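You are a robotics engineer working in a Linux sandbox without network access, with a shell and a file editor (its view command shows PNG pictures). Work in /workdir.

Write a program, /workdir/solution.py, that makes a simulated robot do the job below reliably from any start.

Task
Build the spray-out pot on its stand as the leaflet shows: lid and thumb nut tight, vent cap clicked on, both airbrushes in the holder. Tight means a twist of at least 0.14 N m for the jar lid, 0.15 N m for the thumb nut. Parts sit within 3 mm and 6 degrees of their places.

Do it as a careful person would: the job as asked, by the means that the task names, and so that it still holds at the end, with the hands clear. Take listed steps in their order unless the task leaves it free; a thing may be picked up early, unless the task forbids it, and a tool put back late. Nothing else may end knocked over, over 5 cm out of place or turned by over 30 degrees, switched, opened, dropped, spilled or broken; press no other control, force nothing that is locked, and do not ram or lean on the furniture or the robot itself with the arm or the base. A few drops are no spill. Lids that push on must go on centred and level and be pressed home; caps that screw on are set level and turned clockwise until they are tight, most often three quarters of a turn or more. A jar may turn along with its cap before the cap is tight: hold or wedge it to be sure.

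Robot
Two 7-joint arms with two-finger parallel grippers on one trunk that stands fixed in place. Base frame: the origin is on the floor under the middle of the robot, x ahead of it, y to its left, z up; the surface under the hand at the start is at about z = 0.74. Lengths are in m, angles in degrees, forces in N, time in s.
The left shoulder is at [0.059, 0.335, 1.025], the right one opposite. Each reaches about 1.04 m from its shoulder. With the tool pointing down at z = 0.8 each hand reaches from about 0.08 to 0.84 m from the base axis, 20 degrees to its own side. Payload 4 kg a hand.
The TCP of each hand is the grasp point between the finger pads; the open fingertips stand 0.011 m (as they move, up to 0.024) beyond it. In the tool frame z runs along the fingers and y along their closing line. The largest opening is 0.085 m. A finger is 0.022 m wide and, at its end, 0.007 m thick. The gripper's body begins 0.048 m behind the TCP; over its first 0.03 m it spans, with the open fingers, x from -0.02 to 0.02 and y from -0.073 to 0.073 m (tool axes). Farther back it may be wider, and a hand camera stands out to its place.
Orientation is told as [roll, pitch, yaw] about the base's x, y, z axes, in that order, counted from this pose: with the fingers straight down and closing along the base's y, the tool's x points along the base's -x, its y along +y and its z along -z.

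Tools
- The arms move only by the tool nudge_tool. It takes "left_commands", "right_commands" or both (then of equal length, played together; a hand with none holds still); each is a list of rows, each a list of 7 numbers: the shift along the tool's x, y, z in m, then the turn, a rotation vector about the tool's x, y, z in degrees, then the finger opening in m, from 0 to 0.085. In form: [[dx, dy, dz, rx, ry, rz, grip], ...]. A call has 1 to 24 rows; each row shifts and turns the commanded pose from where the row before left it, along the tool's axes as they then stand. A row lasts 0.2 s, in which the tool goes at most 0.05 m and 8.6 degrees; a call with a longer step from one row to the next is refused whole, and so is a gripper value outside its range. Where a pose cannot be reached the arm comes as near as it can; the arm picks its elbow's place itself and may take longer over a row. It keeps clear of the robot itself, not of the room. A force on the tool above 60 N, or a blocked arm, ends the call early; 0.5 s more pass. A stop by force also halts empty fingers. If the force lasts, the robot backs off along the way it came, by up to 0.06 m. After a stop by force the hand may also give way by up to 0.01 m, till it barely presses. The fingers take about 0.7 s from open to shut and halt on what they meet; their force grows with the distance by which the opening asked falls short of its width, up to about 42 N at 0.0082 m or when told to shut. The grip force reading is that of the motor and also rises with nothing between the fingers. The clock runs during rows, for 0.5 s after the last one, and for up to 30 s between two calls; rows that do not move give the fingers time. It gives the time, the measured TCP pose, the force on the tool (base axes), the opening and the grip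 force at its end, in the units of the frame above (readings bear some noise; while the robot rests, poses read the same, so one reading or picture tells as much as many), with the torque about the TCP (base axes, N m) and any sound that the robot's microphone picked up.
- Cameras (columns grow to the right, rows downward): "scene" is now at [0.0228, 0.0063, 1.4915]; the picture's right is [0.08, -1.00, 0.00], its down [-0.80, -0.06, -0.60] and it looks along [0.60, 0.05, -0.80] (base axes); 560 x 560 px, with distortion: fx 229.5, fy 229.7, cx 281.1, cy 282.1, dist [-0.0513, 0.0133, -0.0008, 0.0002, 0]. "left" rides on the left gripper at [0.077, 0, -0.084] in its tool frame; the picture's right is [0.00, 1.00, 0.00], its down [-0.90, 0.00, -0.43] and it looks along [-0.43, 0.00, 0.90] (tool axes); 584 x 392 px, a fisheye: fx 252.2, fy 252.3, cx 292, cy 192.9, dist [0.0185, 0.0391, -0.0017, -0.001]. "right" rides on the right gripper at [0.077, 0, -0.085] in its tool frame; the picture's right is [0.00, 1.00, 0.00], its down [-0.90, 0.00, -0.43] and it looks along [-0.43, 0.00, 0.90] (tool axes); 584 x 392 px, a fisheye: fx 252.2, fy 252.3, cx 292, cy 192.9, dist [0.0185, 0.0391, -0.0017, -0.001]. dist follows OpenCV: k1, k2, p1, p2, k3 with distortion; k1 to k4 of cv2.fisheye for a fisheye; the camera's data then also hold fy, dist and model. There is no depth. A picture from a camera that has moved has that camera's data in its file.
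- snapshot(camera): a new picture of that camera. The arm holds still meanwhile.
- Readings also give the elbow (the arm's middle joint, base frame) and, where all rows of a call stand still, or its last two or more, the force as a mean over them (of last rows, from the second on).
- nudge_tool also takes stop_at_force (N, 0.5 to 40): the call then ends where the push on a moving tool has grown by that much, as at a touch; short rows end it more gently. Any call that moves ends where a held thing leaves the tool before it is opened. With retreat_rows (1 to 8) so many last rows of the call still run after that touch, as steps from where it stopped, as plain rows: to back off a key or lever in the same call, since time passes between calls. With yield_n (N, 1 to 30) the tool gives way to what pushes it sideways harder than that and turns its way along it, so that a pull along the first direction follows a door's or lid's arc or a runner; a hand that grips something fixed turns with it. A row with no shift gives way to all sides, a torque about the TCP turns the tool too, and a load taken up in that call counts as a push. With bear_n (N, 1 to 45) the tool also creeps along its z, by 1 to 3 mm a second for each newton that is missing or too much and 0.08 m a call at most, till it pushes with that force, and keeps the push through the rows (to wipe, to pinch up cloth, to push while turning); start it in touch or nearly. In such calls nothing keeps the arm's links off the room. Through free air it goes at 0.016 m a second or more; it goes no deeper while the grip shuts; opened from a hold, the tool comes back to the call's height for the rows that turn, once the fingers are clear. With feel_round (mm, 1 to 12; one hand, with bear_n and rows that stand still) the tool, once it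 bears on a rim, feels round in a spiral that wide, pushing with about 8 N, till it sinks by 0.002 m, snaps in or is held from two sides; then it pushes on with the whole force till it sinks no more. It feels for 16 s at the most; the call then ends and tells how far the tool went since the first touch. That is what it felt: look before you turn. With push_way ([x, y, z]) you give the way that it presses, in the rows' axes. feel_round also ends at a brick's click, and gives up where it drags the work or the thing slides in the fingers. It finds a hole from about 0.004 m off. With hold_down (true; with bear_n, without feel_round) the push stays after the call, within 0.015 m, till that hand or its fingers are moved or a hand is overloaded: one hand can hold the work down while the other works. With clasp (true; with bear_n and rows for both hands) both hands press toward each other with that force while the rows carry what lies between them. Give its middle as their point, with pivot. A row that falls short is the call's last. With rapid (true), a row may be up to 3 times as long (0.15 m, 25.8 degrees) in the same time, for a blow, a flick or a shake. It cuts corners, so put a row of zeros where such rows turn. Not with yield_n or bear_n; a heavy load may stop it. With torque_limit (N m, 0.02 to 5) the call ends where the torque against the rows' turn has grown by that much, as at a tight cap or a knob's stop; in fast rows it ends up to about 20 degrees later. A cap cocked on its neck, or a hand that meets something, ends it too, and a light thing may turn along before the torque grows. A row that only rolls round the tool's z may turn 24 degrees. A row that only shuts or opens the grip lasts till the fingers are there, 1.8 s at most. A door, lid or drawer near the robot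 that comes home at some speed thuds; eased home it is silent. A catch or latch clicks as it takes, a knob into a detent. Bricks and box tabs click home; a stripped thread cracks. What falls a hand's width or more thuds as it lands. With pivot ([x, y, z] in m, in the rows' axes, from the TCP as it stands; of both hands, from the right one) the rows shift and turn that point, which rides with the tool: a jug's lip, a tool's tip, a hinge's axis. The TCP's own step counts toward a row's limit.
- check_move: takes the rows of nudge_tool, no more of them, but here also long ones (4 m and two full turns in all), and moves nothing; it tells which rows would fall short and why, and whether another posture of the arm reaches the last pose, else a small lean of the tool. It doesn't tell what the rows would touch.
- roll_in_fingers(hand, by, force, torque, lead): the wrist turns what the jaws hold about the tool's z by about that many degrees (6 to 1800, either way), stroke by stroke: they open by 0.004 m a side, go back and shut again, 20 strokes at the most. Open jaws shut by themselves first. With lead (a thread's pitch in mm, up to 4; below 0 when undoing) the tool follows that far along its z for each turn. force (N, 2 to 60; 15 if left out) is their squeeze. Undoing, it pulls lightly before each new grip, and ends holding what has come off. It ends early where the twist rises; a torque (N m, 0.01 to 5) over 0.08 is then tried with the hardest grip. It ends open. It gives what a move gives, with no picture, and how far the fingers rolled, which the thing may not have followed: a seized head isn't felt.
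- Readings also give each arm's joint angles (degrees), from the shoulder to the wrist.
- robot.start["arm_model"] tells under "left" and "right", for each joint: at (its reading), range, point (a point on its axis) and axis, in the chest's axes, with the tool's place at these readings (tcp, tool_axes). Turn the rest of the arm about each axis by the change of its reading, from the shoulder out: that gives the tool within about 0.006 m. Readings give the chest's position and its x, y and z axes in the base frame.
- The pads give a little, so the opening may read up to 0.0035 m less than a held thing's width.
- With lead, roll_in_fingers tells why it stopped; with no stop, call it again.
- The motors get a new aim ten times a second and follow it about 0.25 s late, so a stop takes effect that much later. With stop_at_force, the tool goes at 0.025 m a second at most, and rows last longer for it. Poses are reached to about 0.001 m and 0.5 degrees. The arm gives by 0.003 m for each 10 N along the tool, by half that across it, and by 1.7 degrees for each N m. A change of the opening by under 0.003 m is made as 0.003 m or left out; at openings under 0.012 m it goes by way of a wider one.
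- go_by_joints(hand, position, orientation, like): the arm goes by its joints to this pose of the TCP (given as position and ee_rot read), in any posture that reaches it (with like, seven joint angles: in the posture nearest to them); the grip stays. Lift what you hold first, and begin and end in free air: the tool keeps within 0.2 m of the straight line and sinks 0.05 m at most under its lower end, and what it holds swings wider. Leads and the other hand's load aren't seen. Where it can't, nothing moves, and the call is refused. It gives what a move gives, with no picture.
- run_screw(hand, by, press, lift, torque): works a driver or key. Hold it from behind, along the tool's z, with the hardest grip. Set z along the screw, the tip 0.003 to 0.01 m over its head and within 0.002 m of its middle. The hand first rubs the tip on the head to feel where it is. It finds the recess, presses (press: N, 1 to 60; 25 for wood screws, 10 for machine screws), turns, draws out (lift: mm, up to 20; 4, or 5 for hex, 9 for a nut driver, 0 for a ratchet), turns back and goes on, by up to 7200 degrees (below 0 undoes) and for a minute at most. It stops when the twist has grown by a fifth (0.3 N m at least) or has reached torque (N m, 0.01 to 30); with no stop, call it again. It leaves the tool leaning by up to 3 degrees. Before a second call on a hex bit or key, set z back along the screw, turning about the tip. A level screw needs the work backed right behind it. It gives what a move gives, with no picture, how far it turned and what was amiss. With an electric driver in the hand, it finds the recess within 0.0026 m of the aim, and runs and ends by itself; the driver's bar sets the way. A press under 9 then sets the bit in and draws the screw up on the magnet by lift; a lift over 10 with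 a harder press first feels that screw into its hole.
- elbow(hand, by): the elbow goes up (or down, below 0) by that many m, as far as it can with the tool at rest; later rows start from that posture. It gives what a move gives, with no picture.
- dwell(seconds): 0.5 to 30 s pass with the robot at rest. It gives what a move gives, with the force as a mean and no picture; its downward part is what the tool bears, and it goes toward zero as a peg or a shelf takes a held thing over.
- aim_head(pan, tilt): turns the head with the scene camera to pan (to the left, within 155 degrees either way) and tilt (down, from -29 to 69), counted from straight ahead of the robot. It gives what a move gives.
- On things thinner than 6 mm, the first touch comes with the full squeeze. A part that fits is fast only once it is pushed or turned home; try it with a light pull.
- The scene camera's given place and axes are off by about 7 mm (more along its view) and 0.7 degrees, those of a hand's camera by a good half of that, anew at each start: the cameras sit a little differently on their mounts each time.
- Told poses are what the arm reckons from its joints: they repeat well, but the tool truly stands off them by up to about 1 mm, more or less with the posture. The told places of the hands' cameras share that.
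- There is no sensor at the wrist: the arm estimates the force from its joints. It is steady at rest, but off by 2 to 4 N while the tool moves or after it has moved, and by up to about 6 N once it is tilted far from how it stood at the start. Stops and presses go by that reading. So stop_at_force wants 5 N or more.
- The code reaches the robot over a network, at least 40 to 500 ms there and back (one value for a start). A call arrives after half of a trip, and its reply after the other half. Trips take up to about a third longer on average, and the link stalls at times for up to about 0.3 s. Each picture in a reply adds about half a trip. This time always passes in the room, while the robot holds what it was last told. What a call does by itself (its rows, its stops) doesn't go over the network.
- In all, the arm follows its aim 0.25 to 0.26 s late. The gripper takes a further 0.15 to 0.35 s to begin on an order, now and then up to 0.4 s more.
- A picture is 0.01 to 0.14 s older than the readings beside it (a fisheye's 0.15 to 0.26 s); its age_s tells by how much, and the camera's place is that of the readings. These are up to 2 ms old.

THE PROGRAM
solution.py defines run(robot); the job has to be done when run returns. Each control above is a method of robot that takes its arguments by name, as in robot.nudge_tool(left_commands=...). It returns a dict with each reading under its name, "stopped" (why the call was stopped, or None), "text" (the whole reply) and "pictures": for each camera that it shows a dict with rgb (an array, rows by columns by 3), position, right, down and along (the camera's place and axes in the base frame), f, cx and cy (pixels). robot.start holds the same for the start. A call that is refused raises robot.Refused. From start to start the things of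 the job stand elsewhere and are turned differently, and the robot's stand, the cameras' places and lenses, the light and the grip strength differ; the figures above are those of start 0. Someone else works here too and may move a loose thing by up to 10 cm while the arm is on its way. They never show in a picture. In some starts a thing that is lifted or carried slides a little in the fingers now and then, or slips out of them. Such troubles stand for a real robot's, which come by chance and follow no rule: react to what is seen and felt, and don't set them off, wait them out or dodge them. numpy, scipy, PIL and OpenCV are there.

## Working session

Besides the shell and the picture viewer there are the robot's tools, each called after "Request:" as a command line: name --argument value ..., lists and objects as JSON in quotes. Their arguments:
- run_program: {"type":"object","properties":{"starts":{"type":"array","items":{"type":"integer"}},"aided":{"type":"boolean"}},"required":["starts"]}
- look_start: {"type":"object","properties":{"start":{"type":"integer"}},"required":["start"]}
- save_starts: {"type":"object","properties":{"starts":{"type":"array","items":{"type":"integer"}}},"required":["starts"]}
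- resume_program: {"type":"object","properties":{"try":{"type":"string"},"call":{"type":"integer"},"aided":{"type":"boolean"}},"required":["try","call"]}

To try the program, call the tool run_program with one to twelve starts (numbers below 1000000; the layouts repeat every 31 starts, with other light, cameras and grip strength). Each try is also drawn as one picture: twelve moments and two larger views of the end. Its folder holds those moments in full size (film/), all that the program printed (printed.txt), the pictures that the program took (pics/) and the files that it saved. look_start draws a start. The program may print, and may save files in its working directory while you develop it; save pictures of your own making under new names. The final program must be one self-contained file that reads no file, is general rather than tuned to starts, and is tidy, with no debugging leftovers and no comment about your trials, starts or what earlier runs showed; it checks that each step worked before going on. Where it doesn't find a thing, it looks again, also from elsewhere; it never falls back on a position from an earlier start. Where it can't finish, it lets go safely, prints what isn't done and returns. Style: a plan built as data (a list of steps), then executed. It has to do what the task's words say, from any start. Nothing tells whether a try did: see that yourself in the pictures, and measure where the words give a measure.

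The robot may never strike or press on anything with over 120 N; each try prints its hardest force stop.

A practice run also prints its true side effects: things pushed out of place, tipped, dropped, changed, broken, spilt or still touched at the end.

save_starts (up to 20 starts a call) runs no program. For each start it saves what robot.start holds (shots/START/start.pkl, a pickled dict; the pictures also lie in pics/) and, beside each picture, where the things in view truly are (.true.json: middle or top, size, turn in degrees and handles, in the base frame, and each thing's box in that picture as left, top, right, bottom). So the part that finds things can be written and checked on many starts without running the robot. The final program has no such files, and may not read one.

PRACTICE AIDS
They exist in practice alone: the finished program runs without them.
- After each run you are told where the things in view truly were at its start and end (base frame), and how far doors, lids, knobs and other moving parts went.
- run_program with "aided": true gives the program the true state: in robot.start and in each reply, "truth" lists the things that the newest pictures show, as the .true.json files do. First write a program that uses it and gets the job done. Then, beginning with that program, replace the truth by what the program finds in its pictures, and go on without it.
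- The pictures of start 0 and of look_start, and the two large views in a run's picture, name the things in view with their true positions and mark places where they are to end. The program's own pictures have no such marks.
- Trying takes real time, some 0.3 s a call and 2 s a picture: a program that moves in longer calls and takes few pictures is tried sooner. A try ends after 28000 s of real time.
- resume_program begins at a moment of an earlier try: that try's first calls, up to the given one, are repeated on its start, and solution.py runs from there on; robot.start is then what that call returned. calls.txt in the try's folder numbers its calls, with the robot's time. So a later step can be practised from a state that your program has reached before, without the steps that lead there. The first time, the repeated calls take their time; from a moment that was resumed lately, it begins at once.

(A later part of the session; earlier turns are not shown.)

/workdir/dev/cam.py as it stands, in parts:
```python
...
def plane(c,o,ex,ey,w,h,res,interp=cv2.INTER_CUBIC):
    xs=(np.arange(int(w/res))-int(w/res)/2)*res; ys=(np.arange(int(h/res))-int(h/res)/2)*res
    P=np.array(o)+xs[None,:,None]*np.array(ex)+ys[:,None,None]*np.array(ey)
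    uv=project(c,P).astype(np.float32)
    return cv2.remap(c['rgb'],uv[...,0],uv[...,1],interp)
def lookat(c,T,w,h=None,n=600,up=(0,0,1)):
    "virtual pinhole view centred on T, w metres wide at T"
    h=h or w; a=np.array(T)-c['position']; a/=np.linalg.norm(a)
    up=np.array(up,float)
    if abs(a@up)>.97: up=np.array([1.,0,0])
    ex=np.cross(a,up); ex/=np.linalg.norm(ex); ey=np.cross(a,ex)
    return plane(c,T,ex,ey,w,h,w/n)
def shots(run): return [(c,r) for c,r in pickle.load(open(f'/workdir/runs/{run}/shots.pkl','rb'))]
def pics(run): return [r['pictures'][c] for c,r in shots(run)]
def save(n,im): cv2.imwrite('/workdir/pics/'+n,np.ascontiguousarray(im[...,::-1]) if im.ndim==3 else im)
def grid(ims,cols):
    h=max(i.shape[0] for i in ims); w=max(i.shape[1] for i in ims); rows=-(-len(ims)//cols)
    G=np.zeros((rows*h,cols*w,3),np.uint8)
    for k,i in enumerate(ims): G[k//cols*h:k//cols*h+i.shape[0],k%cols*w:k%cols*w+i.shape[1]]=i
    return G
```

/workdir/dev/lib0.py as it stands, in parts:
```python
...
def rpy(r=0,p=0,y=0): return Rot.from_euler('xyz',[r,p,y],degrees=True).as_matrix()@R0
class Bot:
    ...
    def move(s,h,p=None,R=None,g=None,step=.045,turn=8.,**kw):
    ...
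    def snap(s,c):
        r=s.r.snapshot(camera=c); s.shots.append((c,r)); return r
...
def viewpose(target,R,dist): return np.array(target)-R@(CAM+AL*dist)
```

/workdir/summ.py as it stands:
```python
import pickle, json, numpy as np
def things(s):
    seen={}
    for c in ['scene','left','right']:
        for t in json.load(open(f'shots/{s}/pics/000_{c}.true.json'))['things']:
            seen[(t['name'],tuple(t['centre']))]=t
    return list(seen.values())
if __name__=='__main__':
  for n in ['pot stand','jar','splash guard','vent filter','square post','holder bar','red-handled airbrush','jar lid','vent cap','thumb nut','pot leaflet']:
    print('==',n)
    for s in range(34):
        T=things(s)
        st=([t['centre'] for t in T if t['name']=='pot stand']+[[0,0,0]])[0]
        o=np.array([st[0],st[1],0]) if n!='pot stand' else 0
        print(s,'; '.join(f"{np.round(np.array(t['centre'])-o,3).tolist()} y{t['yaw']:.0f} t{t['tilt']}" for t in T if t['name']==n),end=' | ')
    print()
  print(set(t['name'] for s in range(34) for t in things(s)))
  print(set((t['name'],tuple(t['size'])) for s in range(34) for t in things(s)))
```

Request:
run_program --starts '[0]' --aided true

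```text
start 0: the program ran to its end; ended at 364 s after 290 calls; force stops 0; side effects: none; picture: runs/004_start0/film.png
truly, at the start (base frame, m): jar middle [0.637, 0.273, 0.78], turned 82.0 degrees; splash guard middle [0.834, 0.265, 0.759], turned -85.0 degrees; vent filter middle [0.512, 0.254, 0.752], turned -117.0 degrees; square post middle [0.758, -0.25, 0.8], turned -90.0 degrees; holder bar middle [0.703, 0.063, 0.754], turned -84.0 degrees; red-handled airbrush middle [0.616, -0.174, 0.78], turned -90.0 degrees; red-handled airbrush middle [0.616, -0.244, 0.78], turned -90.0 degrees; jar lid middle [0.596, 0.175, 0.763], turned -90.0 degrees; vent cap middle [0.784, -0.071, 0.756], turned -28.0 degrees; thumb nut middle [0.762, 0.187, 0.753], turned 17.0 degrees; pot stand middle [0.613, 0.0, 0.765], turned -90.0 degrees; pot board middle [0.658, 0.0, 0.751], turned -90.0 degrees; pad box middle [0.573, 0.505, 0.754], turned -2.0 degrees; ink middle [0.538, -0.495, 0.777], turned -90.0 degrees; polish tin middle [0.563, 0.585, 0.753], turned -90.0 degrees
truly, at the end (base frame, m): jar middle [0.637, 0.273, 0.78], turned 82.0 degrees; splash guard middle [0.834, 0.265, 0.759], turned -85.0 degrees; vent filter middle [0.512, 0.254, 0.752], turned -117.0 degrees; square post middle [0.758, -0.25, 0.8], turned -90.0 degrees; holder bar middle [0.71, 0.006, 0.754], turned -85.0 degrees; red-handled airbrush middle [0.616, -0.174, 0.78], turned -90.0 degrees; red-handled airbrush middle [0.616, -0.244, 0.78], turned -90.0 degrees; jar lid middle [0.596, 0.175, 0.763], turned -90.0 degrees; vent cap middle [0.784, -0.071, 0.756], turned -28.0 degrees; thumb nut middle [0.762, 0.187, 0.753], turned 17.0 degrees; pot leaflet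 middle [0.928, 0.0, 0.873], turned -90.0 degrees; pot board middle [0.658, 0.0, 0.751], turned -90.0 degrees; pot stand middle [0.613, 0.0, 0.765], turned -90.0 degrees; pad box middle [0.573, 0.505, 0.754], turned -2.0 degrees; polish tin middle [0.563, 0.585, 0.753], turned -90.0 degrees; lacquer bottle middle [0.598, 0.665, 0.777], turned -90.0 degrees
0.0853 None []
right t 339.0 to [ 0.8727 -0.15    0.9344] err mm [-0.2  0.3  0.8] deg 0.15 F [-0.4, -1.6, -1.7] op 0.0853 None []
right t 339.9 to [ 0.8727 -0.15    0.9344] err mm [-0.3  1.3  1.1] deg 0.15 F [-1.4, -1.0, -1.6] op 0.0853 None []
right t 341.0 to [ 0.9077 -0.15    1.0044] err mm [-1.   0.7  0. ] deg 0.33 F [0.0, -1.3, -2.7] op 0.0853 None []
right t 341.8 to [ 0.9077 -0.15    1.0044] err mm [-0.9  0.6  1.1] deg 0.08 F [-0.2, -1.4, -2.6] op 0.0853 None []
right t 343.6 to [ 0.8377 -0.05    0.8644] err mm [ 0.3 -0.3  2.5] deg 0.25 F [-0.3, -2.7, -0.6] op 0.0853 None []
right t 344.4 to [ 0.8377 -0.05    0.8644] err mm [-0.8  0.5  1.1] deg 0.15 F [0.0, -1.7, -0.2] op 0.0853 None []
right t 345.6 to [ 0.8727 -0.05    0.9344] err mm [-1.1  0.   0.8] deg 0.13 F [-0.7, -1.3, -2.5] op 0.0853 None []
right t 346.4 to [ 0.8727 -0.05    0.9344] err mm [-1.4  0.5  0.8] deg 0.15 F [-1.4, -1.7, -2.7] op 0.0853 None []
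right t 347.6 to [ 0.9077 -0.05    1.0044] err mm [-1.8  0.9  0.6] deg 0.33 F [-1.8, -2.0, -2.4] op 0.0853 None []
right t 348.4 to [ 0.9077 -0.05    1.0044] err mm [-0.8  0.8  1.1] deg 0.21 F [0.5, -0.7, -3.1] op 0.0853 None []
right t 350.9 to [0.8377 0.05   0.8644] err mm [-1.   0.5  0.3] deg 0.25 F [-0.3, -0.4, -1.7] op 0.0853 None []
right t 351.7 to [0.8377 0.05   0.8644] err mm [-1.   0.5  0.4] deg 0.25 F [-0.4, -0.5, -1.6] op 0.0853 None []
right t 352.9 to [0.8727 0.05   0.9344] err mm [-0.7 -0.2  0.6] deg 0.1 F [0.1, 0.0, -3.0] op 0.0853 None []
right t 353.7 to [0.8727 0.05   0.9344] err mm [-0.6  0.   0.5] deg 0.25 F [-0.8, -0.6, -1.4] op 0.0853 None []
right t 355.6 to [0.9077 0.05   1.0044] err mm [-19.4  -0.9 -33.8] deg 0.32 F [-0.1, -1.5, -2.0] op 0.0853 None []
right t 356.4 to [0.8883 0.0491 0.9706] err mm [0.  0.  0.3] deg 0.0 F [-0.2, -1.6, -2.0] op 0.0853 None []
right t 359.1 to [0.8377 0.15   0.8644] err mm [-1.9 -0.9 -0.6] deg 0.49 F [-0.4, -2.3, -1.4] op 0.0853 None []
right t 360.1 to [0.8377 0.15   0.8644] err mm [-1.3 -1.1  0.2] deg 0.54 F [-0.7, -2.0, -1.4] op 0.0853 None []
right t 361.0 to [0.8727 0.15   0.9344] err mm [-36.3  -1.2 -70.2] deg 0.49 F [-0.7, -2.0, -1.4] op 0.0853 None []
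right t 361.8 to [0.8364 0.1488 0.8642] err mm [0.  0.1 0.2] deg 0.0 F [-0.7, -2.0, -1.5] op 0.0853 None []
right t 363.4 to [0.9077 0.15   1.0044] err mm [ -68.3   -2.8 -131.3] deg 0.87 F [-1.0, -1.2, -3.2] op 0.0853 None []
right t 364.2 to [0.8394 0.1472 0.8731] err mm [0. 0. 0.] deg 0.0 F [-0.9, -1.2, -3.2] op 0.0853 None []
```

```bash
cd /workdir/dev; head -c 900 ../runs/004_start0/printed.txt; python3 -c "
from cam import *
P=pics('004_start0')
print(len(P))
C=[[0.637, 0.273, 0.78],[0.512, 0.254, 0.752],[0.596, 0.175, 0.763],[0.762, 0.187, 0.753],[0.71, 0.02, 0.754],[.613,.06,.765],[.613,-.05,.765],[0.758, -0.25, 0.8],[0.784, -0.071, 0.756],[0.616, -0.174, 0.78]]
W=[.11,.05,.09,.05,.15,.12,.08,.14,.06,.17]
ims=[lookat(P[i*5+j],C[i],W[i],n=330) for i in range(10) for j in range(5)]
save('parts1.png',grid(ims[:25],5));save('parts2.png',grid(ims[25:],5))
ey=-np.array([np.cos(np.radians(62)),0,np.sin(np.radians(62))])
L=[lookat(P[50+i*3+j],[x,y,z],.12,.1,n=520) for j,(z,x) in list(enumerate(((.785,.857),(.855,.893),(.925,.93))))[::-1] for i,y in list(enumerate((-.15,-.05,.05)))[::-1]]
save('leaf2.png',grid(L,3))
"
```

```text
<class 'list'> [{'name': 'jar', 'centre': [0.637, 0.273, 0.78], 'size': [0.055, 0.055, 0.068], 'yaw': 82.0, 'tilt': 0, 'foot_top_z': [0.746, 0.814]}, {'name': 'splash guard', 'centre': [0.834, 0.265, 0.759], 'size': [0.049, 0.049, 0.038], 'yaw': -85.0, 'tilt': 71, 'foot_top_z': [0.723, 0.796]}]
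right t 2.6 to [ 0.45 -0.4   1.05] err mm [0.1 1.2 0.2] deg 0.0 F [1.5, 0.5, 0.3] op 0.0853 None []
left t 3.4 to [0.4889 0.2376 1.0133] err mm [-0.1 -0.2  0. ] deg 0.0 F [0.3, 0.3, 0.3] op 0.0853 None []
left t 4.8 to [0.6382 0.273  0.92  ] err mm [ 0.5 -0.4 -0.1] deg 0.2 F [-0.6, -0.5, 0.7] op 0.0853 None []
left t 5.9 to [0.6382 0.273  0.8532] err mm [-0.5 -0.8  0.4] deg 0.0 F [-0.9, -0.6, -0.3] op 0.0853 None []
left t 6.7 to [0.6382 0.273  0.8532] err mm [-0.4 -0.8  0.7] deg 0.1 F [-0.8, -0.6, -0.2] op 0.0853 None []
left t 7.9 to [0.6382 0.273  0.92  ] err mm [-0.2 -0.7  0.6] deg 0.14 F [-0.62
```

View /workdir/pics/parts1.png

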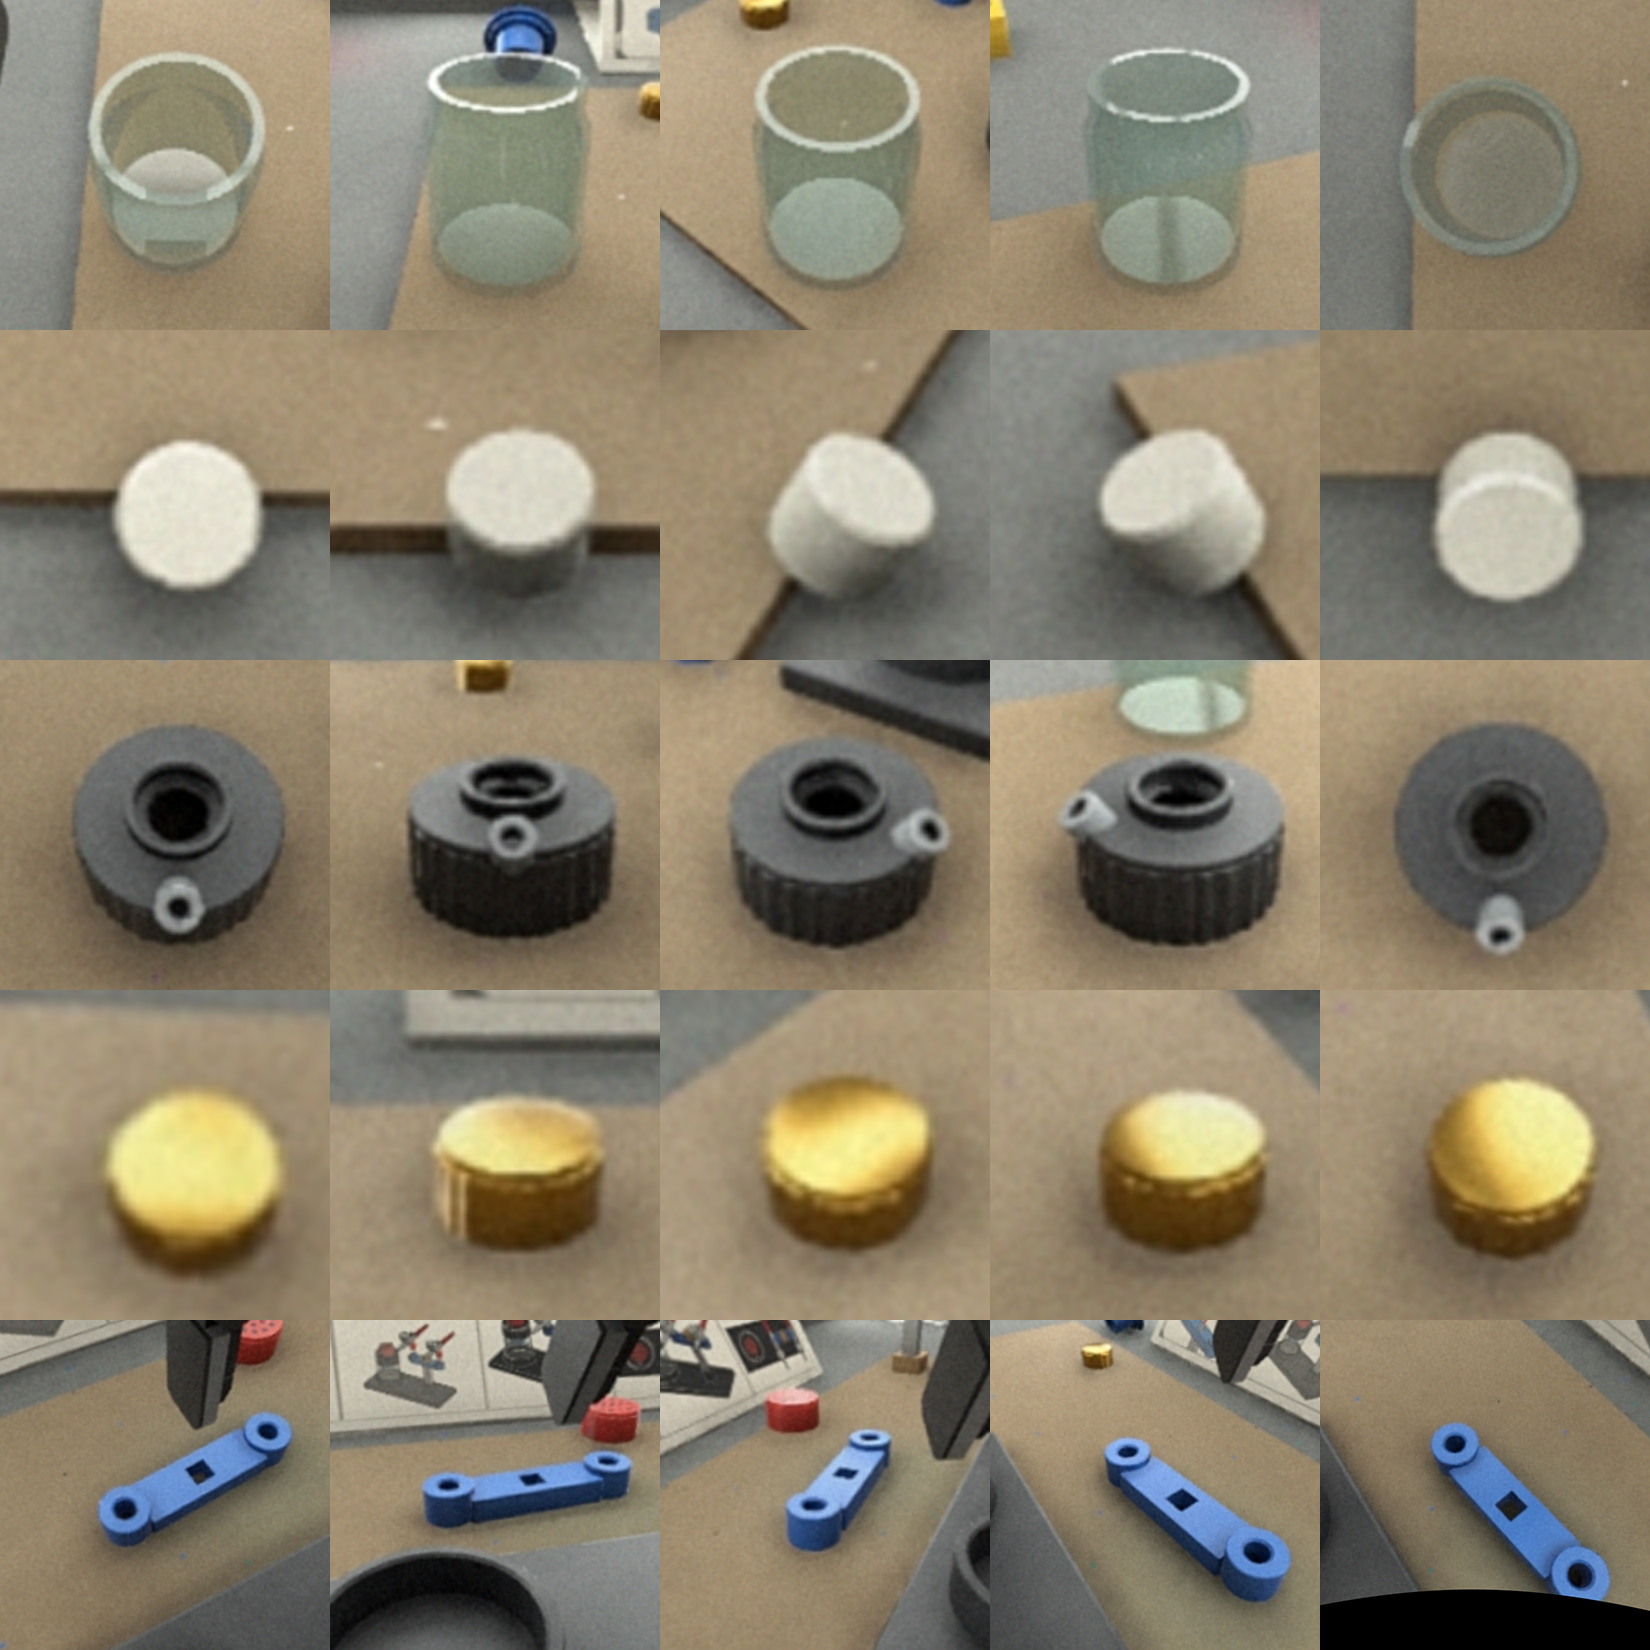

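View /workdir/pics/parts2.png

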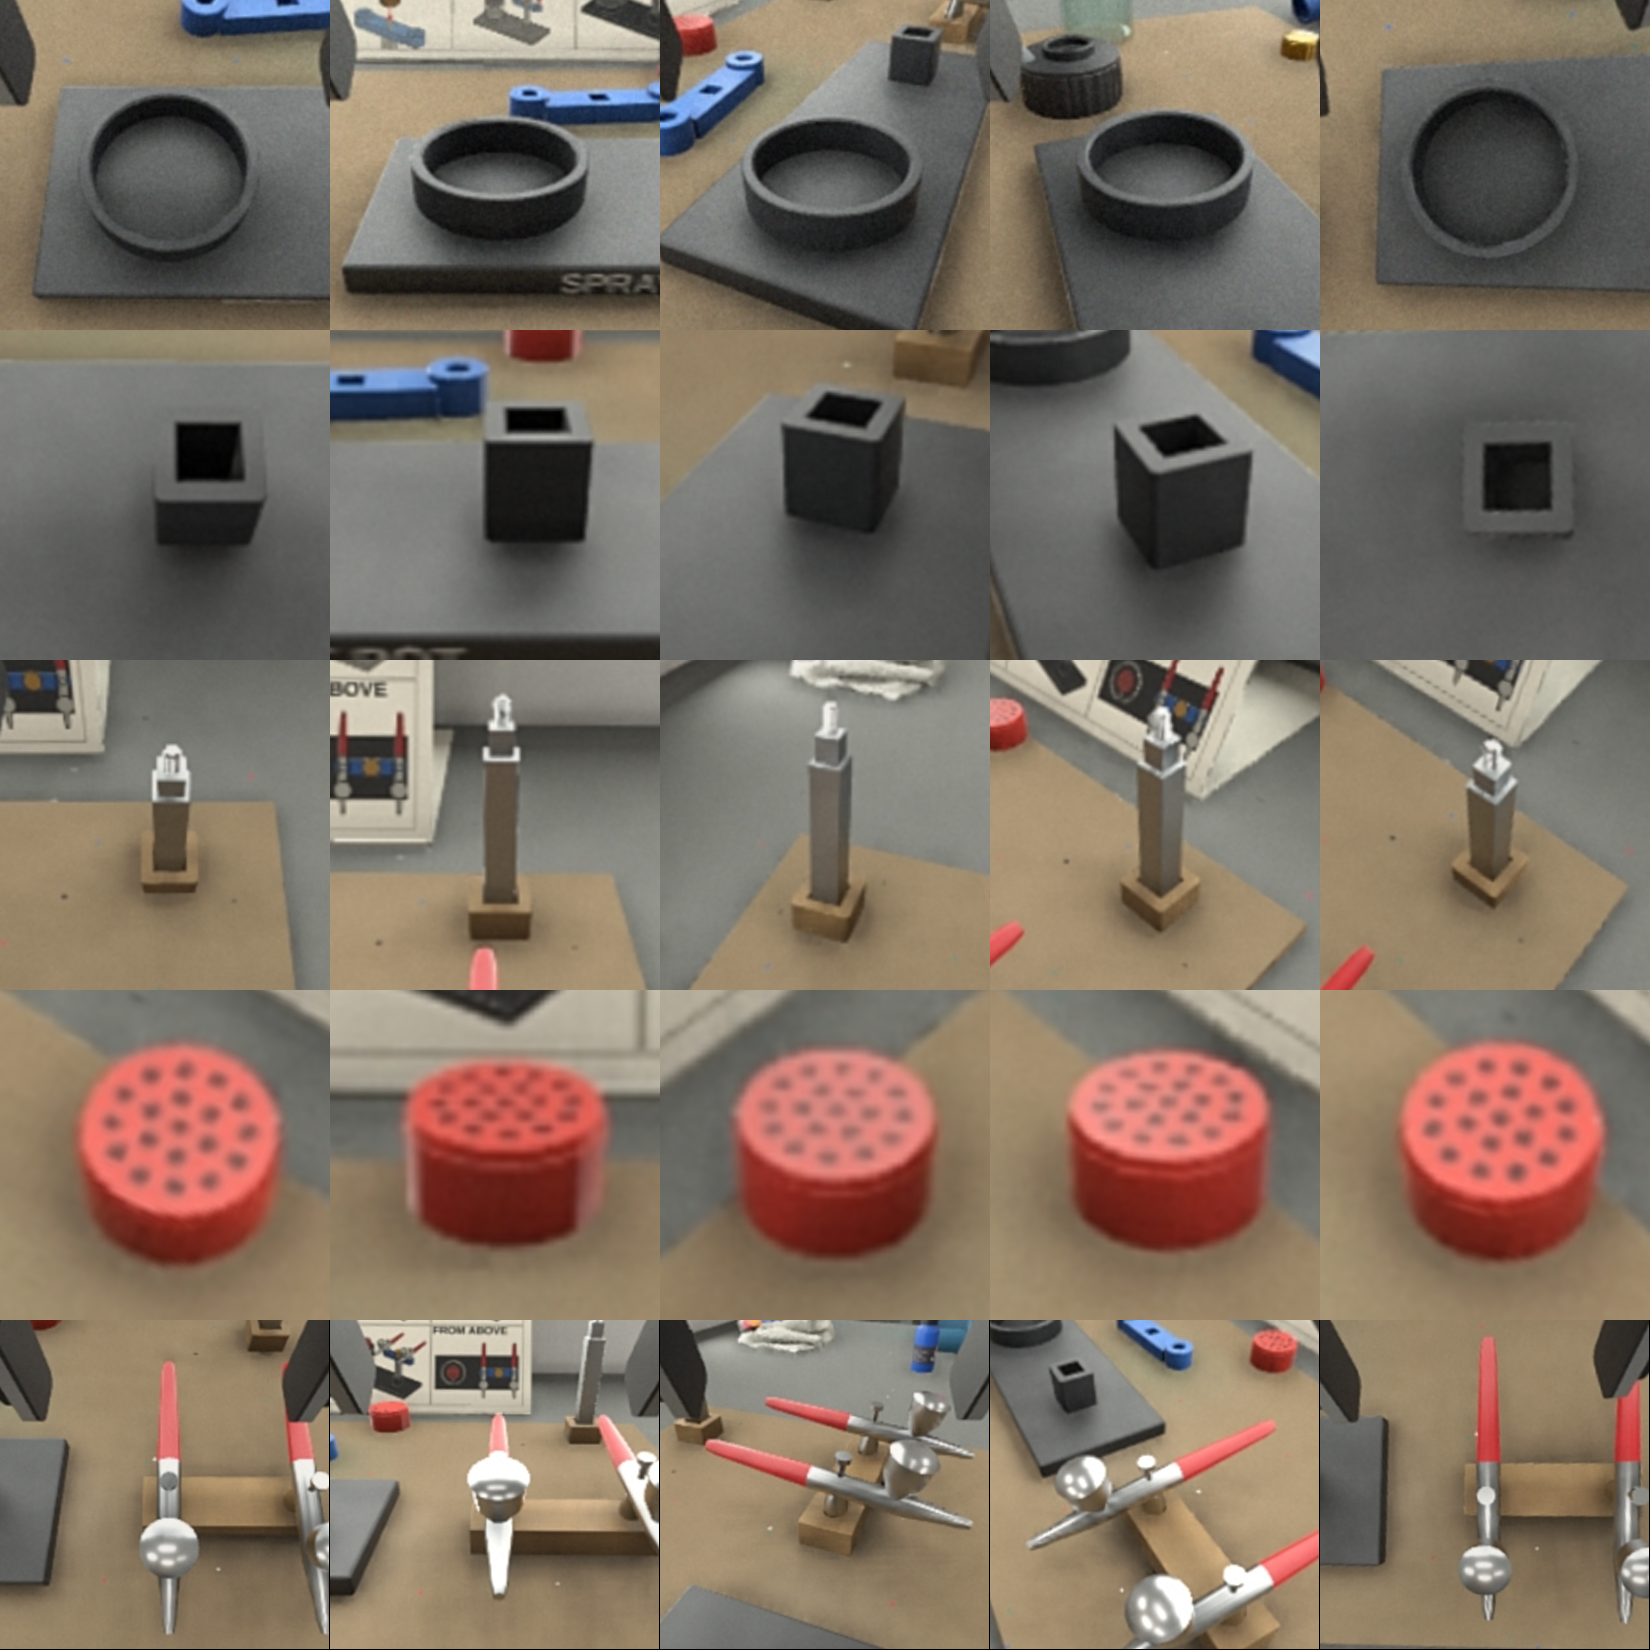

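View /workdir/pics/leaf2.png

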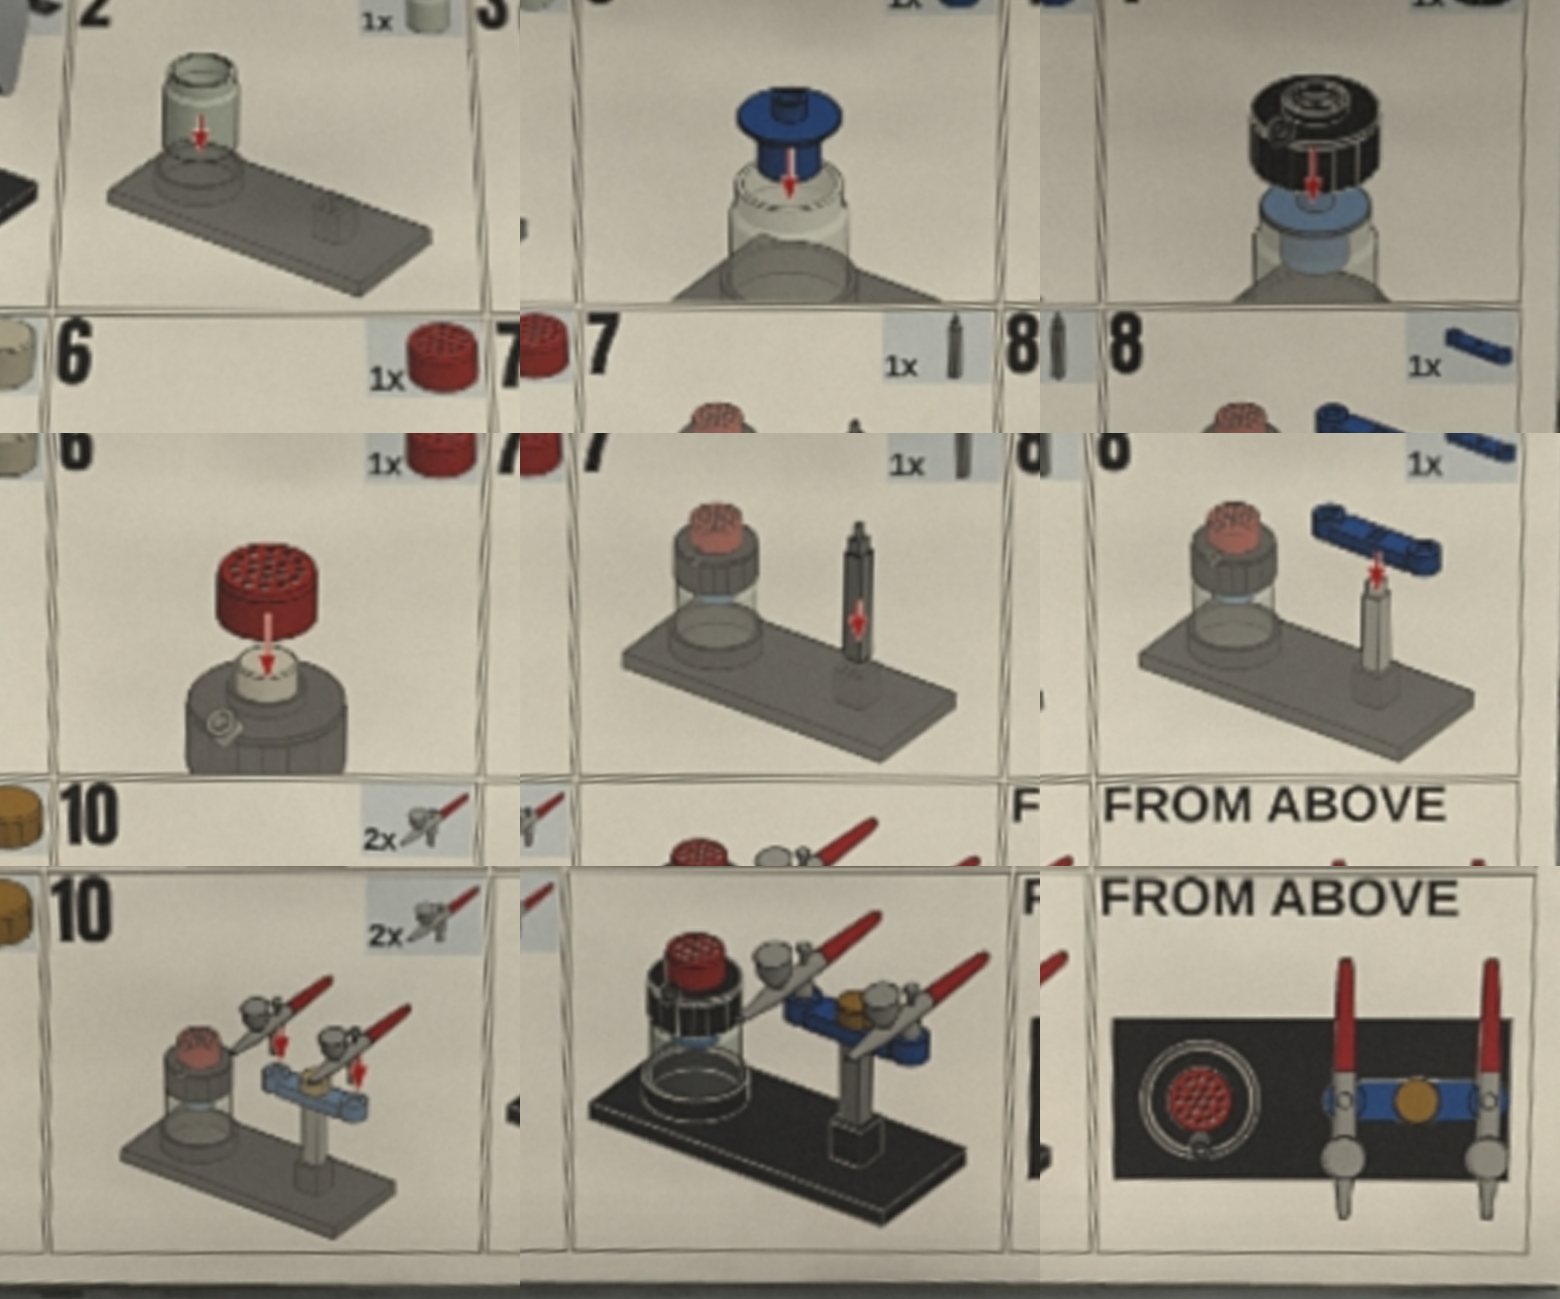

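```bash
cd /workdir/dev && python3 -c "
import sys; sys.path.append('..')
from cam import *
import os; os.chdir('..')
from summ import things
ims=[]
for s in range(1,25):
    d=pickle.load(open(f'shots/{s}/start.pkl','rb'))
    p=np.array([t for t in things(s) if t['name']=='square post'][0]['centre'])-[.145,-.25,0]
    a=plane(d['pictures']['left'],[p[0]+.03,p[1]+.24,.75],[0,-1,0],[-1,0,0],.48,.5,.0024)
    b=plane(d['pictures']['right'],[p[0]+.03,p[1]-.24,.75],[0,-1,0],[-1,0,0],.48,.5,.0024)
    ims.append(np.hstack([a,b]))
    c=d['pictures']['left']
    if s<9: print(s,d['left_position'],d['right_position'],d['left_ee_rot'],c['f'],c['cx'],c['cy'],c['dist'],np.round(c['position']-d['left_position'],4),c['along'],d['left_joint angles'],d['chest position'])
save('var.png',grid(ims,4))
"; pip list 2>/dev/null
```

```text
1 [0.4512, 0.3027, 1.0728] [0.5086, -0.1909, 1.0041] [0.0, 0.0, 0.1] 252.2 292.0 192.9 [ 0.0185  0.0391 -0.0017 -0.001 ] [-0.0767  0.      0.0849] [ 4.321e-01 -1.000e-04 -9.019e-01] [-45.9, 29.9, -80.1, 87.3, 29.4, 87.4, 145.8] [0.0001, 0.0, 1.0249]
2 [0.4875, 0.2406, 1.0051] [0.5118, -0.1802, 1.0123] [0.0, 0.0, 0.0] 252.2 292.0 192.9 [ 0.0185  0.0391 -0.0017 -0.001 ] [-0.0768  0.0002  0.0851] [ 4.311e-01 -8.000e-04 -9.023e-01] [-8.6, 22.3, -29.1, 89.5, 11.3, 71.2, 157.7] [0.0, 0.0003, 1.0248]
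3 [0.4748, 0.2646, 1.0431] [0.4383, -0.1409, 1.0503] [0.0, -0.1, 0.0] 252.2 292.0 192.9 [ 0.0185  0.0391 -0.0017 -0.001 ] [-0.0772  0.0002  0.0848] [ 4.314e-01  5.000e-04 -9.022e-01] [-16.4, 19.4, -35.3, 87.4, 11.4, 76.8, 160.1] [0.0, 0.0, 1.0246]
4 [0.508, 0.1928, 0.9994] [0.502, -0.208, 1.053] [0.0, 0.0, 0.0] 252.2 292.0 192.9 [ 0.0185  0.0391 -0.0017 -0.001 ] [-0.0771  0.0002  0.0852] [ 0.4299  0.0013 -0.9029] [-14.0, 32.9, -51.8, 83.5, 26.0, 76.2, 140.5] [0.0001, -0.0001, 1.025]
5 [0.5292, 0.1241, 0.9993] [0.4996, -0.2145, 1.0218] [0.0, 0.0, 0.0] 252.2 292.0 192.9 [ 0.0185  0.0391 -0.0017 -0.001 ] [-0.0769  0.0001  0.0849] [ 4.306e-01 -2.000e-04 -9.025e-01] [2.8, 34.7, -37.6, 74.3, 20.8, 77.8, 140.3] [0.0001, -0.0001, 1.0248]
6 [0.4771, 0.4061, 1.0621] [0.4522, -0.085, 1.0564] [-0.1, 0.0, 0.1] 252.2 292.0 192.9 [ 0.0185  0.0391 -0.0017 -0.001 ] [-0.0766  0.0002  0.0848] [ 0.4321  0.0015 -0.9018] [34.7, 25.2, 69.2, 86.3, -23.6, 84.7, -145.2] [-0.0001, 0.0, 1.025]
7 [0.4817, 0.252, 1.0651] [0.5304, -0.1169, 1.0223] [0.0, 0.0, 0.0] 252.2 292.0 192.9 [ 0.0185  0.0391 -0.0017 -0.001 ] [-0.0769 -0.0002  0.085 ] [ 4.298e-01  7.000e-04 -9.029e-01] [-22.1, 23.1, -48.9, 82.2, 17.3, 82.5, 153.3] [0.0001, 0.0001, 1.0248]
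8 [0.51, 0.2873, 1.016] [0.5159, -0.1708, 0.9904] [0.0, 0.0, -0.1] 252.2 292.0 192.9 [ 0.0185  0.0391 -0.0017 -0.001 ] [-0.0765 -0.0003  0.0852] [ 4.302e-01 -3.000e-04 -9.027e-01] [-32.8, 35.6, -66.5, 84.4, 32.7, 81.2, 145.5] [0.0, 0.0001, 1.0248]
```

View /workdir/pics/var.png

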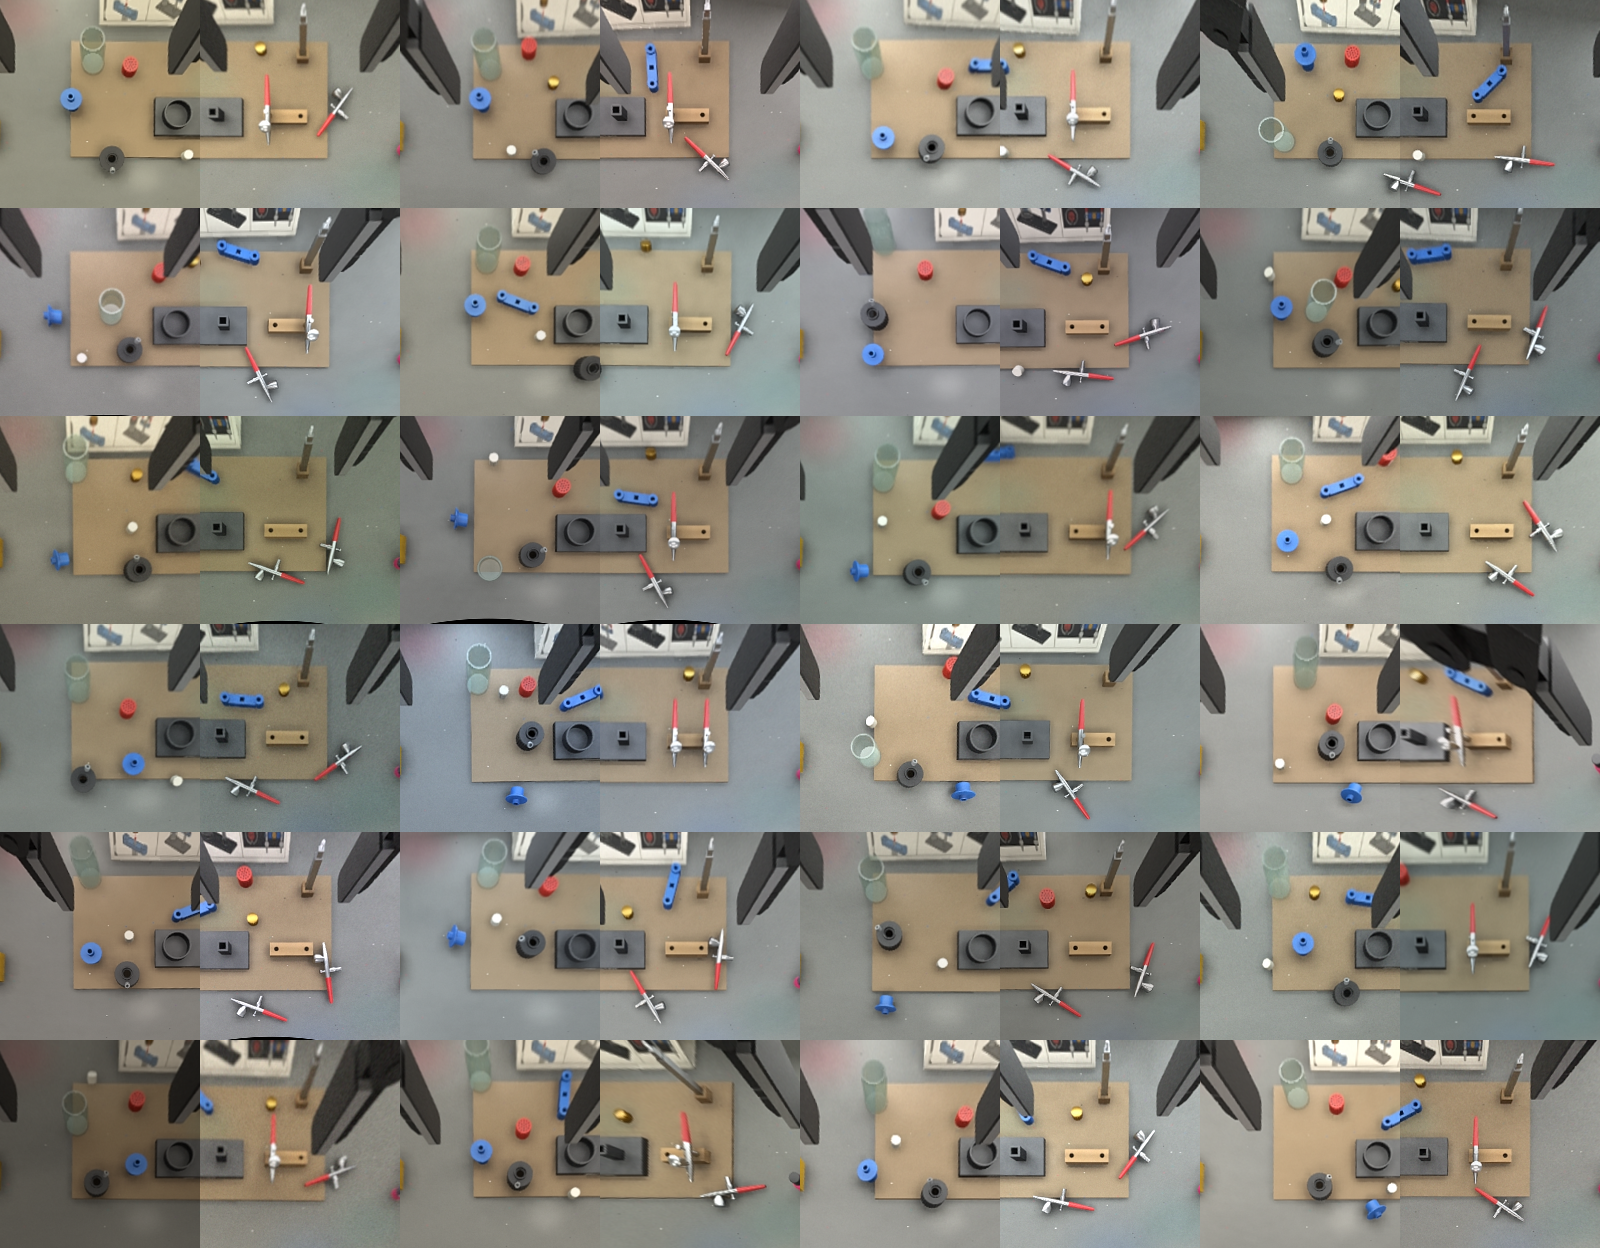

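```bash
cd /workdir/dev && python3 -c "
import pickle
for s in range(31):
    d=pickle.load(open(f'../shots/{s}/start.pkl','rb'))
    print(s,[round(v,2) for v in d['left_position']],[round(v) for v in d['left_ee_rot']],[round(v) for v in d['left_joint angles']],[round(v,2) for v in d['right_position']],[round(v) for v in d['right_ee_rot']],[round(v) for v in d['right_joint angles']])
from cam import *
for c,r in shots('004_start0')[20:45]: print(c,r[c+'_position'],r[c+'_ee_rot'],[round(v) for v in r[c+'_joint angles']])
"
cat > e3.py <<'E'
def run(robot):
    b=Bot(robot)
    T=robot.start['truth']
    def get(n): return [np.array(t['centre']) for t in T if t['name']==n]
    st=get('pot stand')[0]
    b.move('right',[.45,-.4,1.05])
    def tour(h,c,top,views,d0=.14):
        sg=1 if h=='left' else -1
        for (p,y) in views:
            R=rpy(0,p,y*sg); d=d0
            q=viewpose(c,R,d)
            while q[2]<top: d+=.005; q=viewpose(c,R,d)
            if b.p[h][2]<.9: b.move(h,b.p[h]+[0,0,.9-b.p[h][2]])
            b.move(h,[q[0],q[1],max(.9,q[2])],R); b.move(h,q); b.move(h); b.snap(h)
    V=((-35,0),(0,0),(25,0),(-30,45),(-35,90),(20,90),(0,135),(20,180))
    tour('left',st,.85,((0,0),(25,0),(-20,30),(0,90),(25,130),(10,180),(25,60)),.22)
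    tour('left',get('splash guard')[0],.81,V)
    b.move('left',b.p['left']+[0,0,.1]);b.move('left',[.45,.4,1.05],rpy(0,0,90))
    tour('right',st,.88,((0,0),(25,0),(-20,30),(0,90),(25,130),(10,180),(25,60)),.22)
    for c in get('red-handled airbrush'):
        tour('right',c,.83 if c[2]>.77 else .80,V if c[2]<.77 else((-50,90),(-35,90),(25,90),(25,0)))
        b.move('right',b.p['right']+[0,0,.1]);b.move('right',None,rpy(0,0,-90))
    for h,y in(('left',.15),('right',-.15)):
        b.move(h,[.4,y,.9],rpy());b.move(h,[.4,y,.82],rpy())
        for g in(.085,.06,.04,.02,0,.085):
            b.move(h,g=g);b.move(h);b.snap(h)
        b.move(h,[.45,2*y,1.05])
    b.move('right',[.5,-.1,1.0],rpy())
    R=rpy(0,-64.4,90)
    b.move('left',[.45,.45,1.05],rpy(0,0,0))
    b.move('right',viewpose([.5,.15,1.09],R,.3),R)
    for y,g in((0,.085),(90,.085),(90,.03),(90,0)):
        b.move('left',[.5,.15,1.0],rpy(0,0,y),g);b.move('left');b.snap('right')
    b.save()
E
cat lib0.py e3.py > ../solution.py
```

```text
0 [0.49, 0.24, 1.01] [0, 0, 0] [-16, 25, -41, 88, 16, 74, 152] [0.52, -0.16, 1.02] [0, 0, 0] [-4, 31, -41, 77, 20, 79, 143]
1 [0.45, 0.3, 1.07] [0, 0, 0] [-46, 30, -80, 87, 29, 87, 146] [0.51, -0.19, 1.0] [0, 0, 0] [-13, 32, -51, 83, 25, 77, 141]
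2 [0.49, 0.24, 1.01] [0, 0, 0] [-9, 22, -29, 90, 11, 71, 158] [0.51, -0.18, 1.01] [0, 0, 0] [-11, 32, -49, 80, 24, 78, 141]
3 [0.47, 0.26, 1.04] [0, 0, 0] [-16, 19, -35, 87, 11, 77, 160] [0.44, -0.14, 1.05] [0, 0, 0] [-1, 20, -38, 86, 12, 78, 141]
4 [0.51, 0.19, 1.0] [0, 0, 0] [-14, 33, -52, 84, 26, 76, 140] [0.5, -0.21, 1.05] [0, 0, 0] [-18, 30, -56, 78, 25, 84, 143]
5 [0.53, 0.12, 1.0] [0, 0, 0] [3, 35, -38, 74, 21, 78, 140] [0.5, -0.21, 1.02] [0, 0, 0] [-22, 34, -62, 83, 30, 81, 139]
6 [0.48, 0.41, 1.06] [0, 0, 0] [35, 25, 69, 86, -24, 85, -145] [0.45, -0.09, 1.06] [0, 0, 0] [19, 23, -20, 78, 8, 81, 141]
7 [0.48, 0.25, 1.07] [0, 0, 0] [-22, 23, -49, 82, 17, 82, 153] [0.53, -0.12, 1.02] [0, 0, 0] [4, 34, -38, 70, 20, 82, 140]
8 [0.51, 0.29, 1.02] [0, 0, 0] [-33, 36, -66, 84, 33, 81, 146] [0.52, -0.17, 0.99] [0, 0, 0] [-8, 33, -45, 82, 24, 75, 141]
9 [0.51, 0.2, 1.02] [0, 0, 0] [-10, 29, -42, 81, 19, 77, 147] [0.54, -0.29, 1.01] [0, 0, 0] [-31, 40, -67, 81, 36, 83, 145]
10 [0.54, 0.32, 1.0] [0, 0, 0] [-28, 34, -51, 81, 27, 78, 156] [0.53, -0.11, 0.99] [0, 0, 0] [5, 36, -36, 75, 20, 76, 140]
11 [0.49, 0.33, 1.01] [0, 0, 0] [-38, 30, -59, 90, 26, 75, 155] [0.45, -0.12, 1.09] [0, 0, 0] [8, 21, -32, 77, 11, 85, 141]
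12 [0.52, 0.17, 1.04] [0, 0, 0] [0, 29, -34, 75, 16, 81, 147] [0.49, -0.23, 1.04] [0, 0, 0] [-25, 31, -62, 82, 27, 83, 142]
13 [0.5, 0.22, 1.06] [0, 0, 0] [-3, 22, -26, 79, 10, 81, 157] [0.49, -0.23, 1.06] [0, 0, 0] [-26, 32, -67, 80, 30, 86, 141]
14 [0.48, 0.26, 1.01] [0, 0, 0] [-8, 20, -24, 91, 8, 71, 162] [0.43, -0.17, 1.08] [0, 0, 0] [-10, 17, -45, 85, 12, 83, 145]
15 [0.48, 0.25, 1.02] [0, 0, 0] [-20, 25, -47, 88, 19, 75, 151] [0.53, -0.13, 1.01] [0, 0, 0] [4, 33, -35, 73, 19, 80, 142]
16 [0.48, 0.25, 1.05] [0, 0, 0] [-18, 22, -42, 84, 15, 79, 155] [0.44, -0.62, 1.04] [0, 0, 0] [-22, 24, 24, 79, -10, 79, -134]
17 [0.5, 0.22, 1.0] [0, 0, 0] [-25, 40, -72, 87, 38, 81, 132] [0.53, -0.12, 0.99] [0, 0, 0] [5, 35, -35, 75, 20, 76, 141]
18 [0.51, 0.4, 1.04] [0, 0, 0] [13, 21, 33, 83, -12, 79, -160] [0.44, -0.13, 1.04] [0, 0, 0] [0, 22, -40, 86, 14, 77, 139]
19 [0.51, 0.19, 1.04] [0, 0, 0] [-6, 27, -37, 78, 16, 80, 150] [0.5, -0.2, 1.02] [0, 0, 0] [-17, 32, -55, 83, 26, 78, 142]
20 [0.49, 0.23, 1.02] [0, 0, 0] [-8, 22, -29, 86, 11, 75, 157] [0.42, -0.18, 1.06] [0, 0, 0] [-13, 17, -47, 89, 12, 79, 145]
21 [0.45, 0.31, 1.07] [0, 0, 0] [-49, 31, -83, 89, 31, 87, 145] [0.37, -0.05, 1.07] [0, 0, 0] [32, 16, -12, 85, 3, 80, 135]
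22 [0.48, 0.35, 1.0] [0, 0, 0] [35, 22, 52, 95, -18, 72, -159] [0.48, -0.56, 1.05] [0, 0, 0] [-5, 25, 39, 77, -16, 83, -137]
23 [0.43, 0.17, 1.08] [0, 0, 0] [4, 15, -26, 85, 6, 81, 150] [0.56, -0.33, 0.99] [0, 0, 0] [33, 38, 60, 81, -32, 80, -152]
24 [0.43, 0.16, 1.07] [0, 0, 0] [3, 16, -29, 86, 8, 80, 148] [0.52, -0.15, 1.03] [0, 0, 0] [-2, 32, -40, 74, 20, 82, 143]
25 [0.5, 0.22, 1.0] [0, 0, 0] [-12, 27, -40, 87, 18, 72, 149] [0.42, -0.19, 1.07] [0, 0, 0] [-18, 16, -51, 89, 12, 81, 147]
26 [0.51, 0.36, 1.05] [0, 0, 0] [21, 22, 37, 82, -14, 80, -163] [0.53, -0.1, 1.0] [0, 0, 0] [9, 35, -31, 71, 17, 79, 142]
27 [0.48, 0.25, 1.01] [0, 0, 0] [-9, 21, -27, 90, 10, 71, 160] [0.5, -0.22, 1.06] [0, 0, 0] [-18, 28, -52, 79, 22, 83, 146]
28 [0.49, 0.23, 1.02] [0, 0, 0] [-13, 25, -39, 85, 16, 76, 152] [0.44, -0.14, 1.06] [0, 0, 0] [-2, 21, -42, 85, 14, 80, 140]
29 [0.51, 0.2, 1.03] [0, 0, 0] [-15, 31, -52, 80, 24, 80, 143] [0.52, -0.16, 1.0] [0, 0, 0] [-3, 31, -39, 79, 20, 76, 144]
30 [0.5, 0.21, 1.05] [0, 0, 0] [-12, 26, -43, 80, 18, 81, 150] [0.5, -0.21, 1.04] [0, 0, 0] [-17, 30, -54, 80, 24, 82, 143]Traceback (most recent call last):
  File "<string>", line 7, in <module>
    for c,r in shots('004_start0')[20:45]: print(c,r[c+'_position'],r[c+'_ee_rot'],[round(v) for v in r[c+'_joint angles']])
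                                                   ~^^^^^^^^^^^^^^^
KeyError: 'left_position'
```

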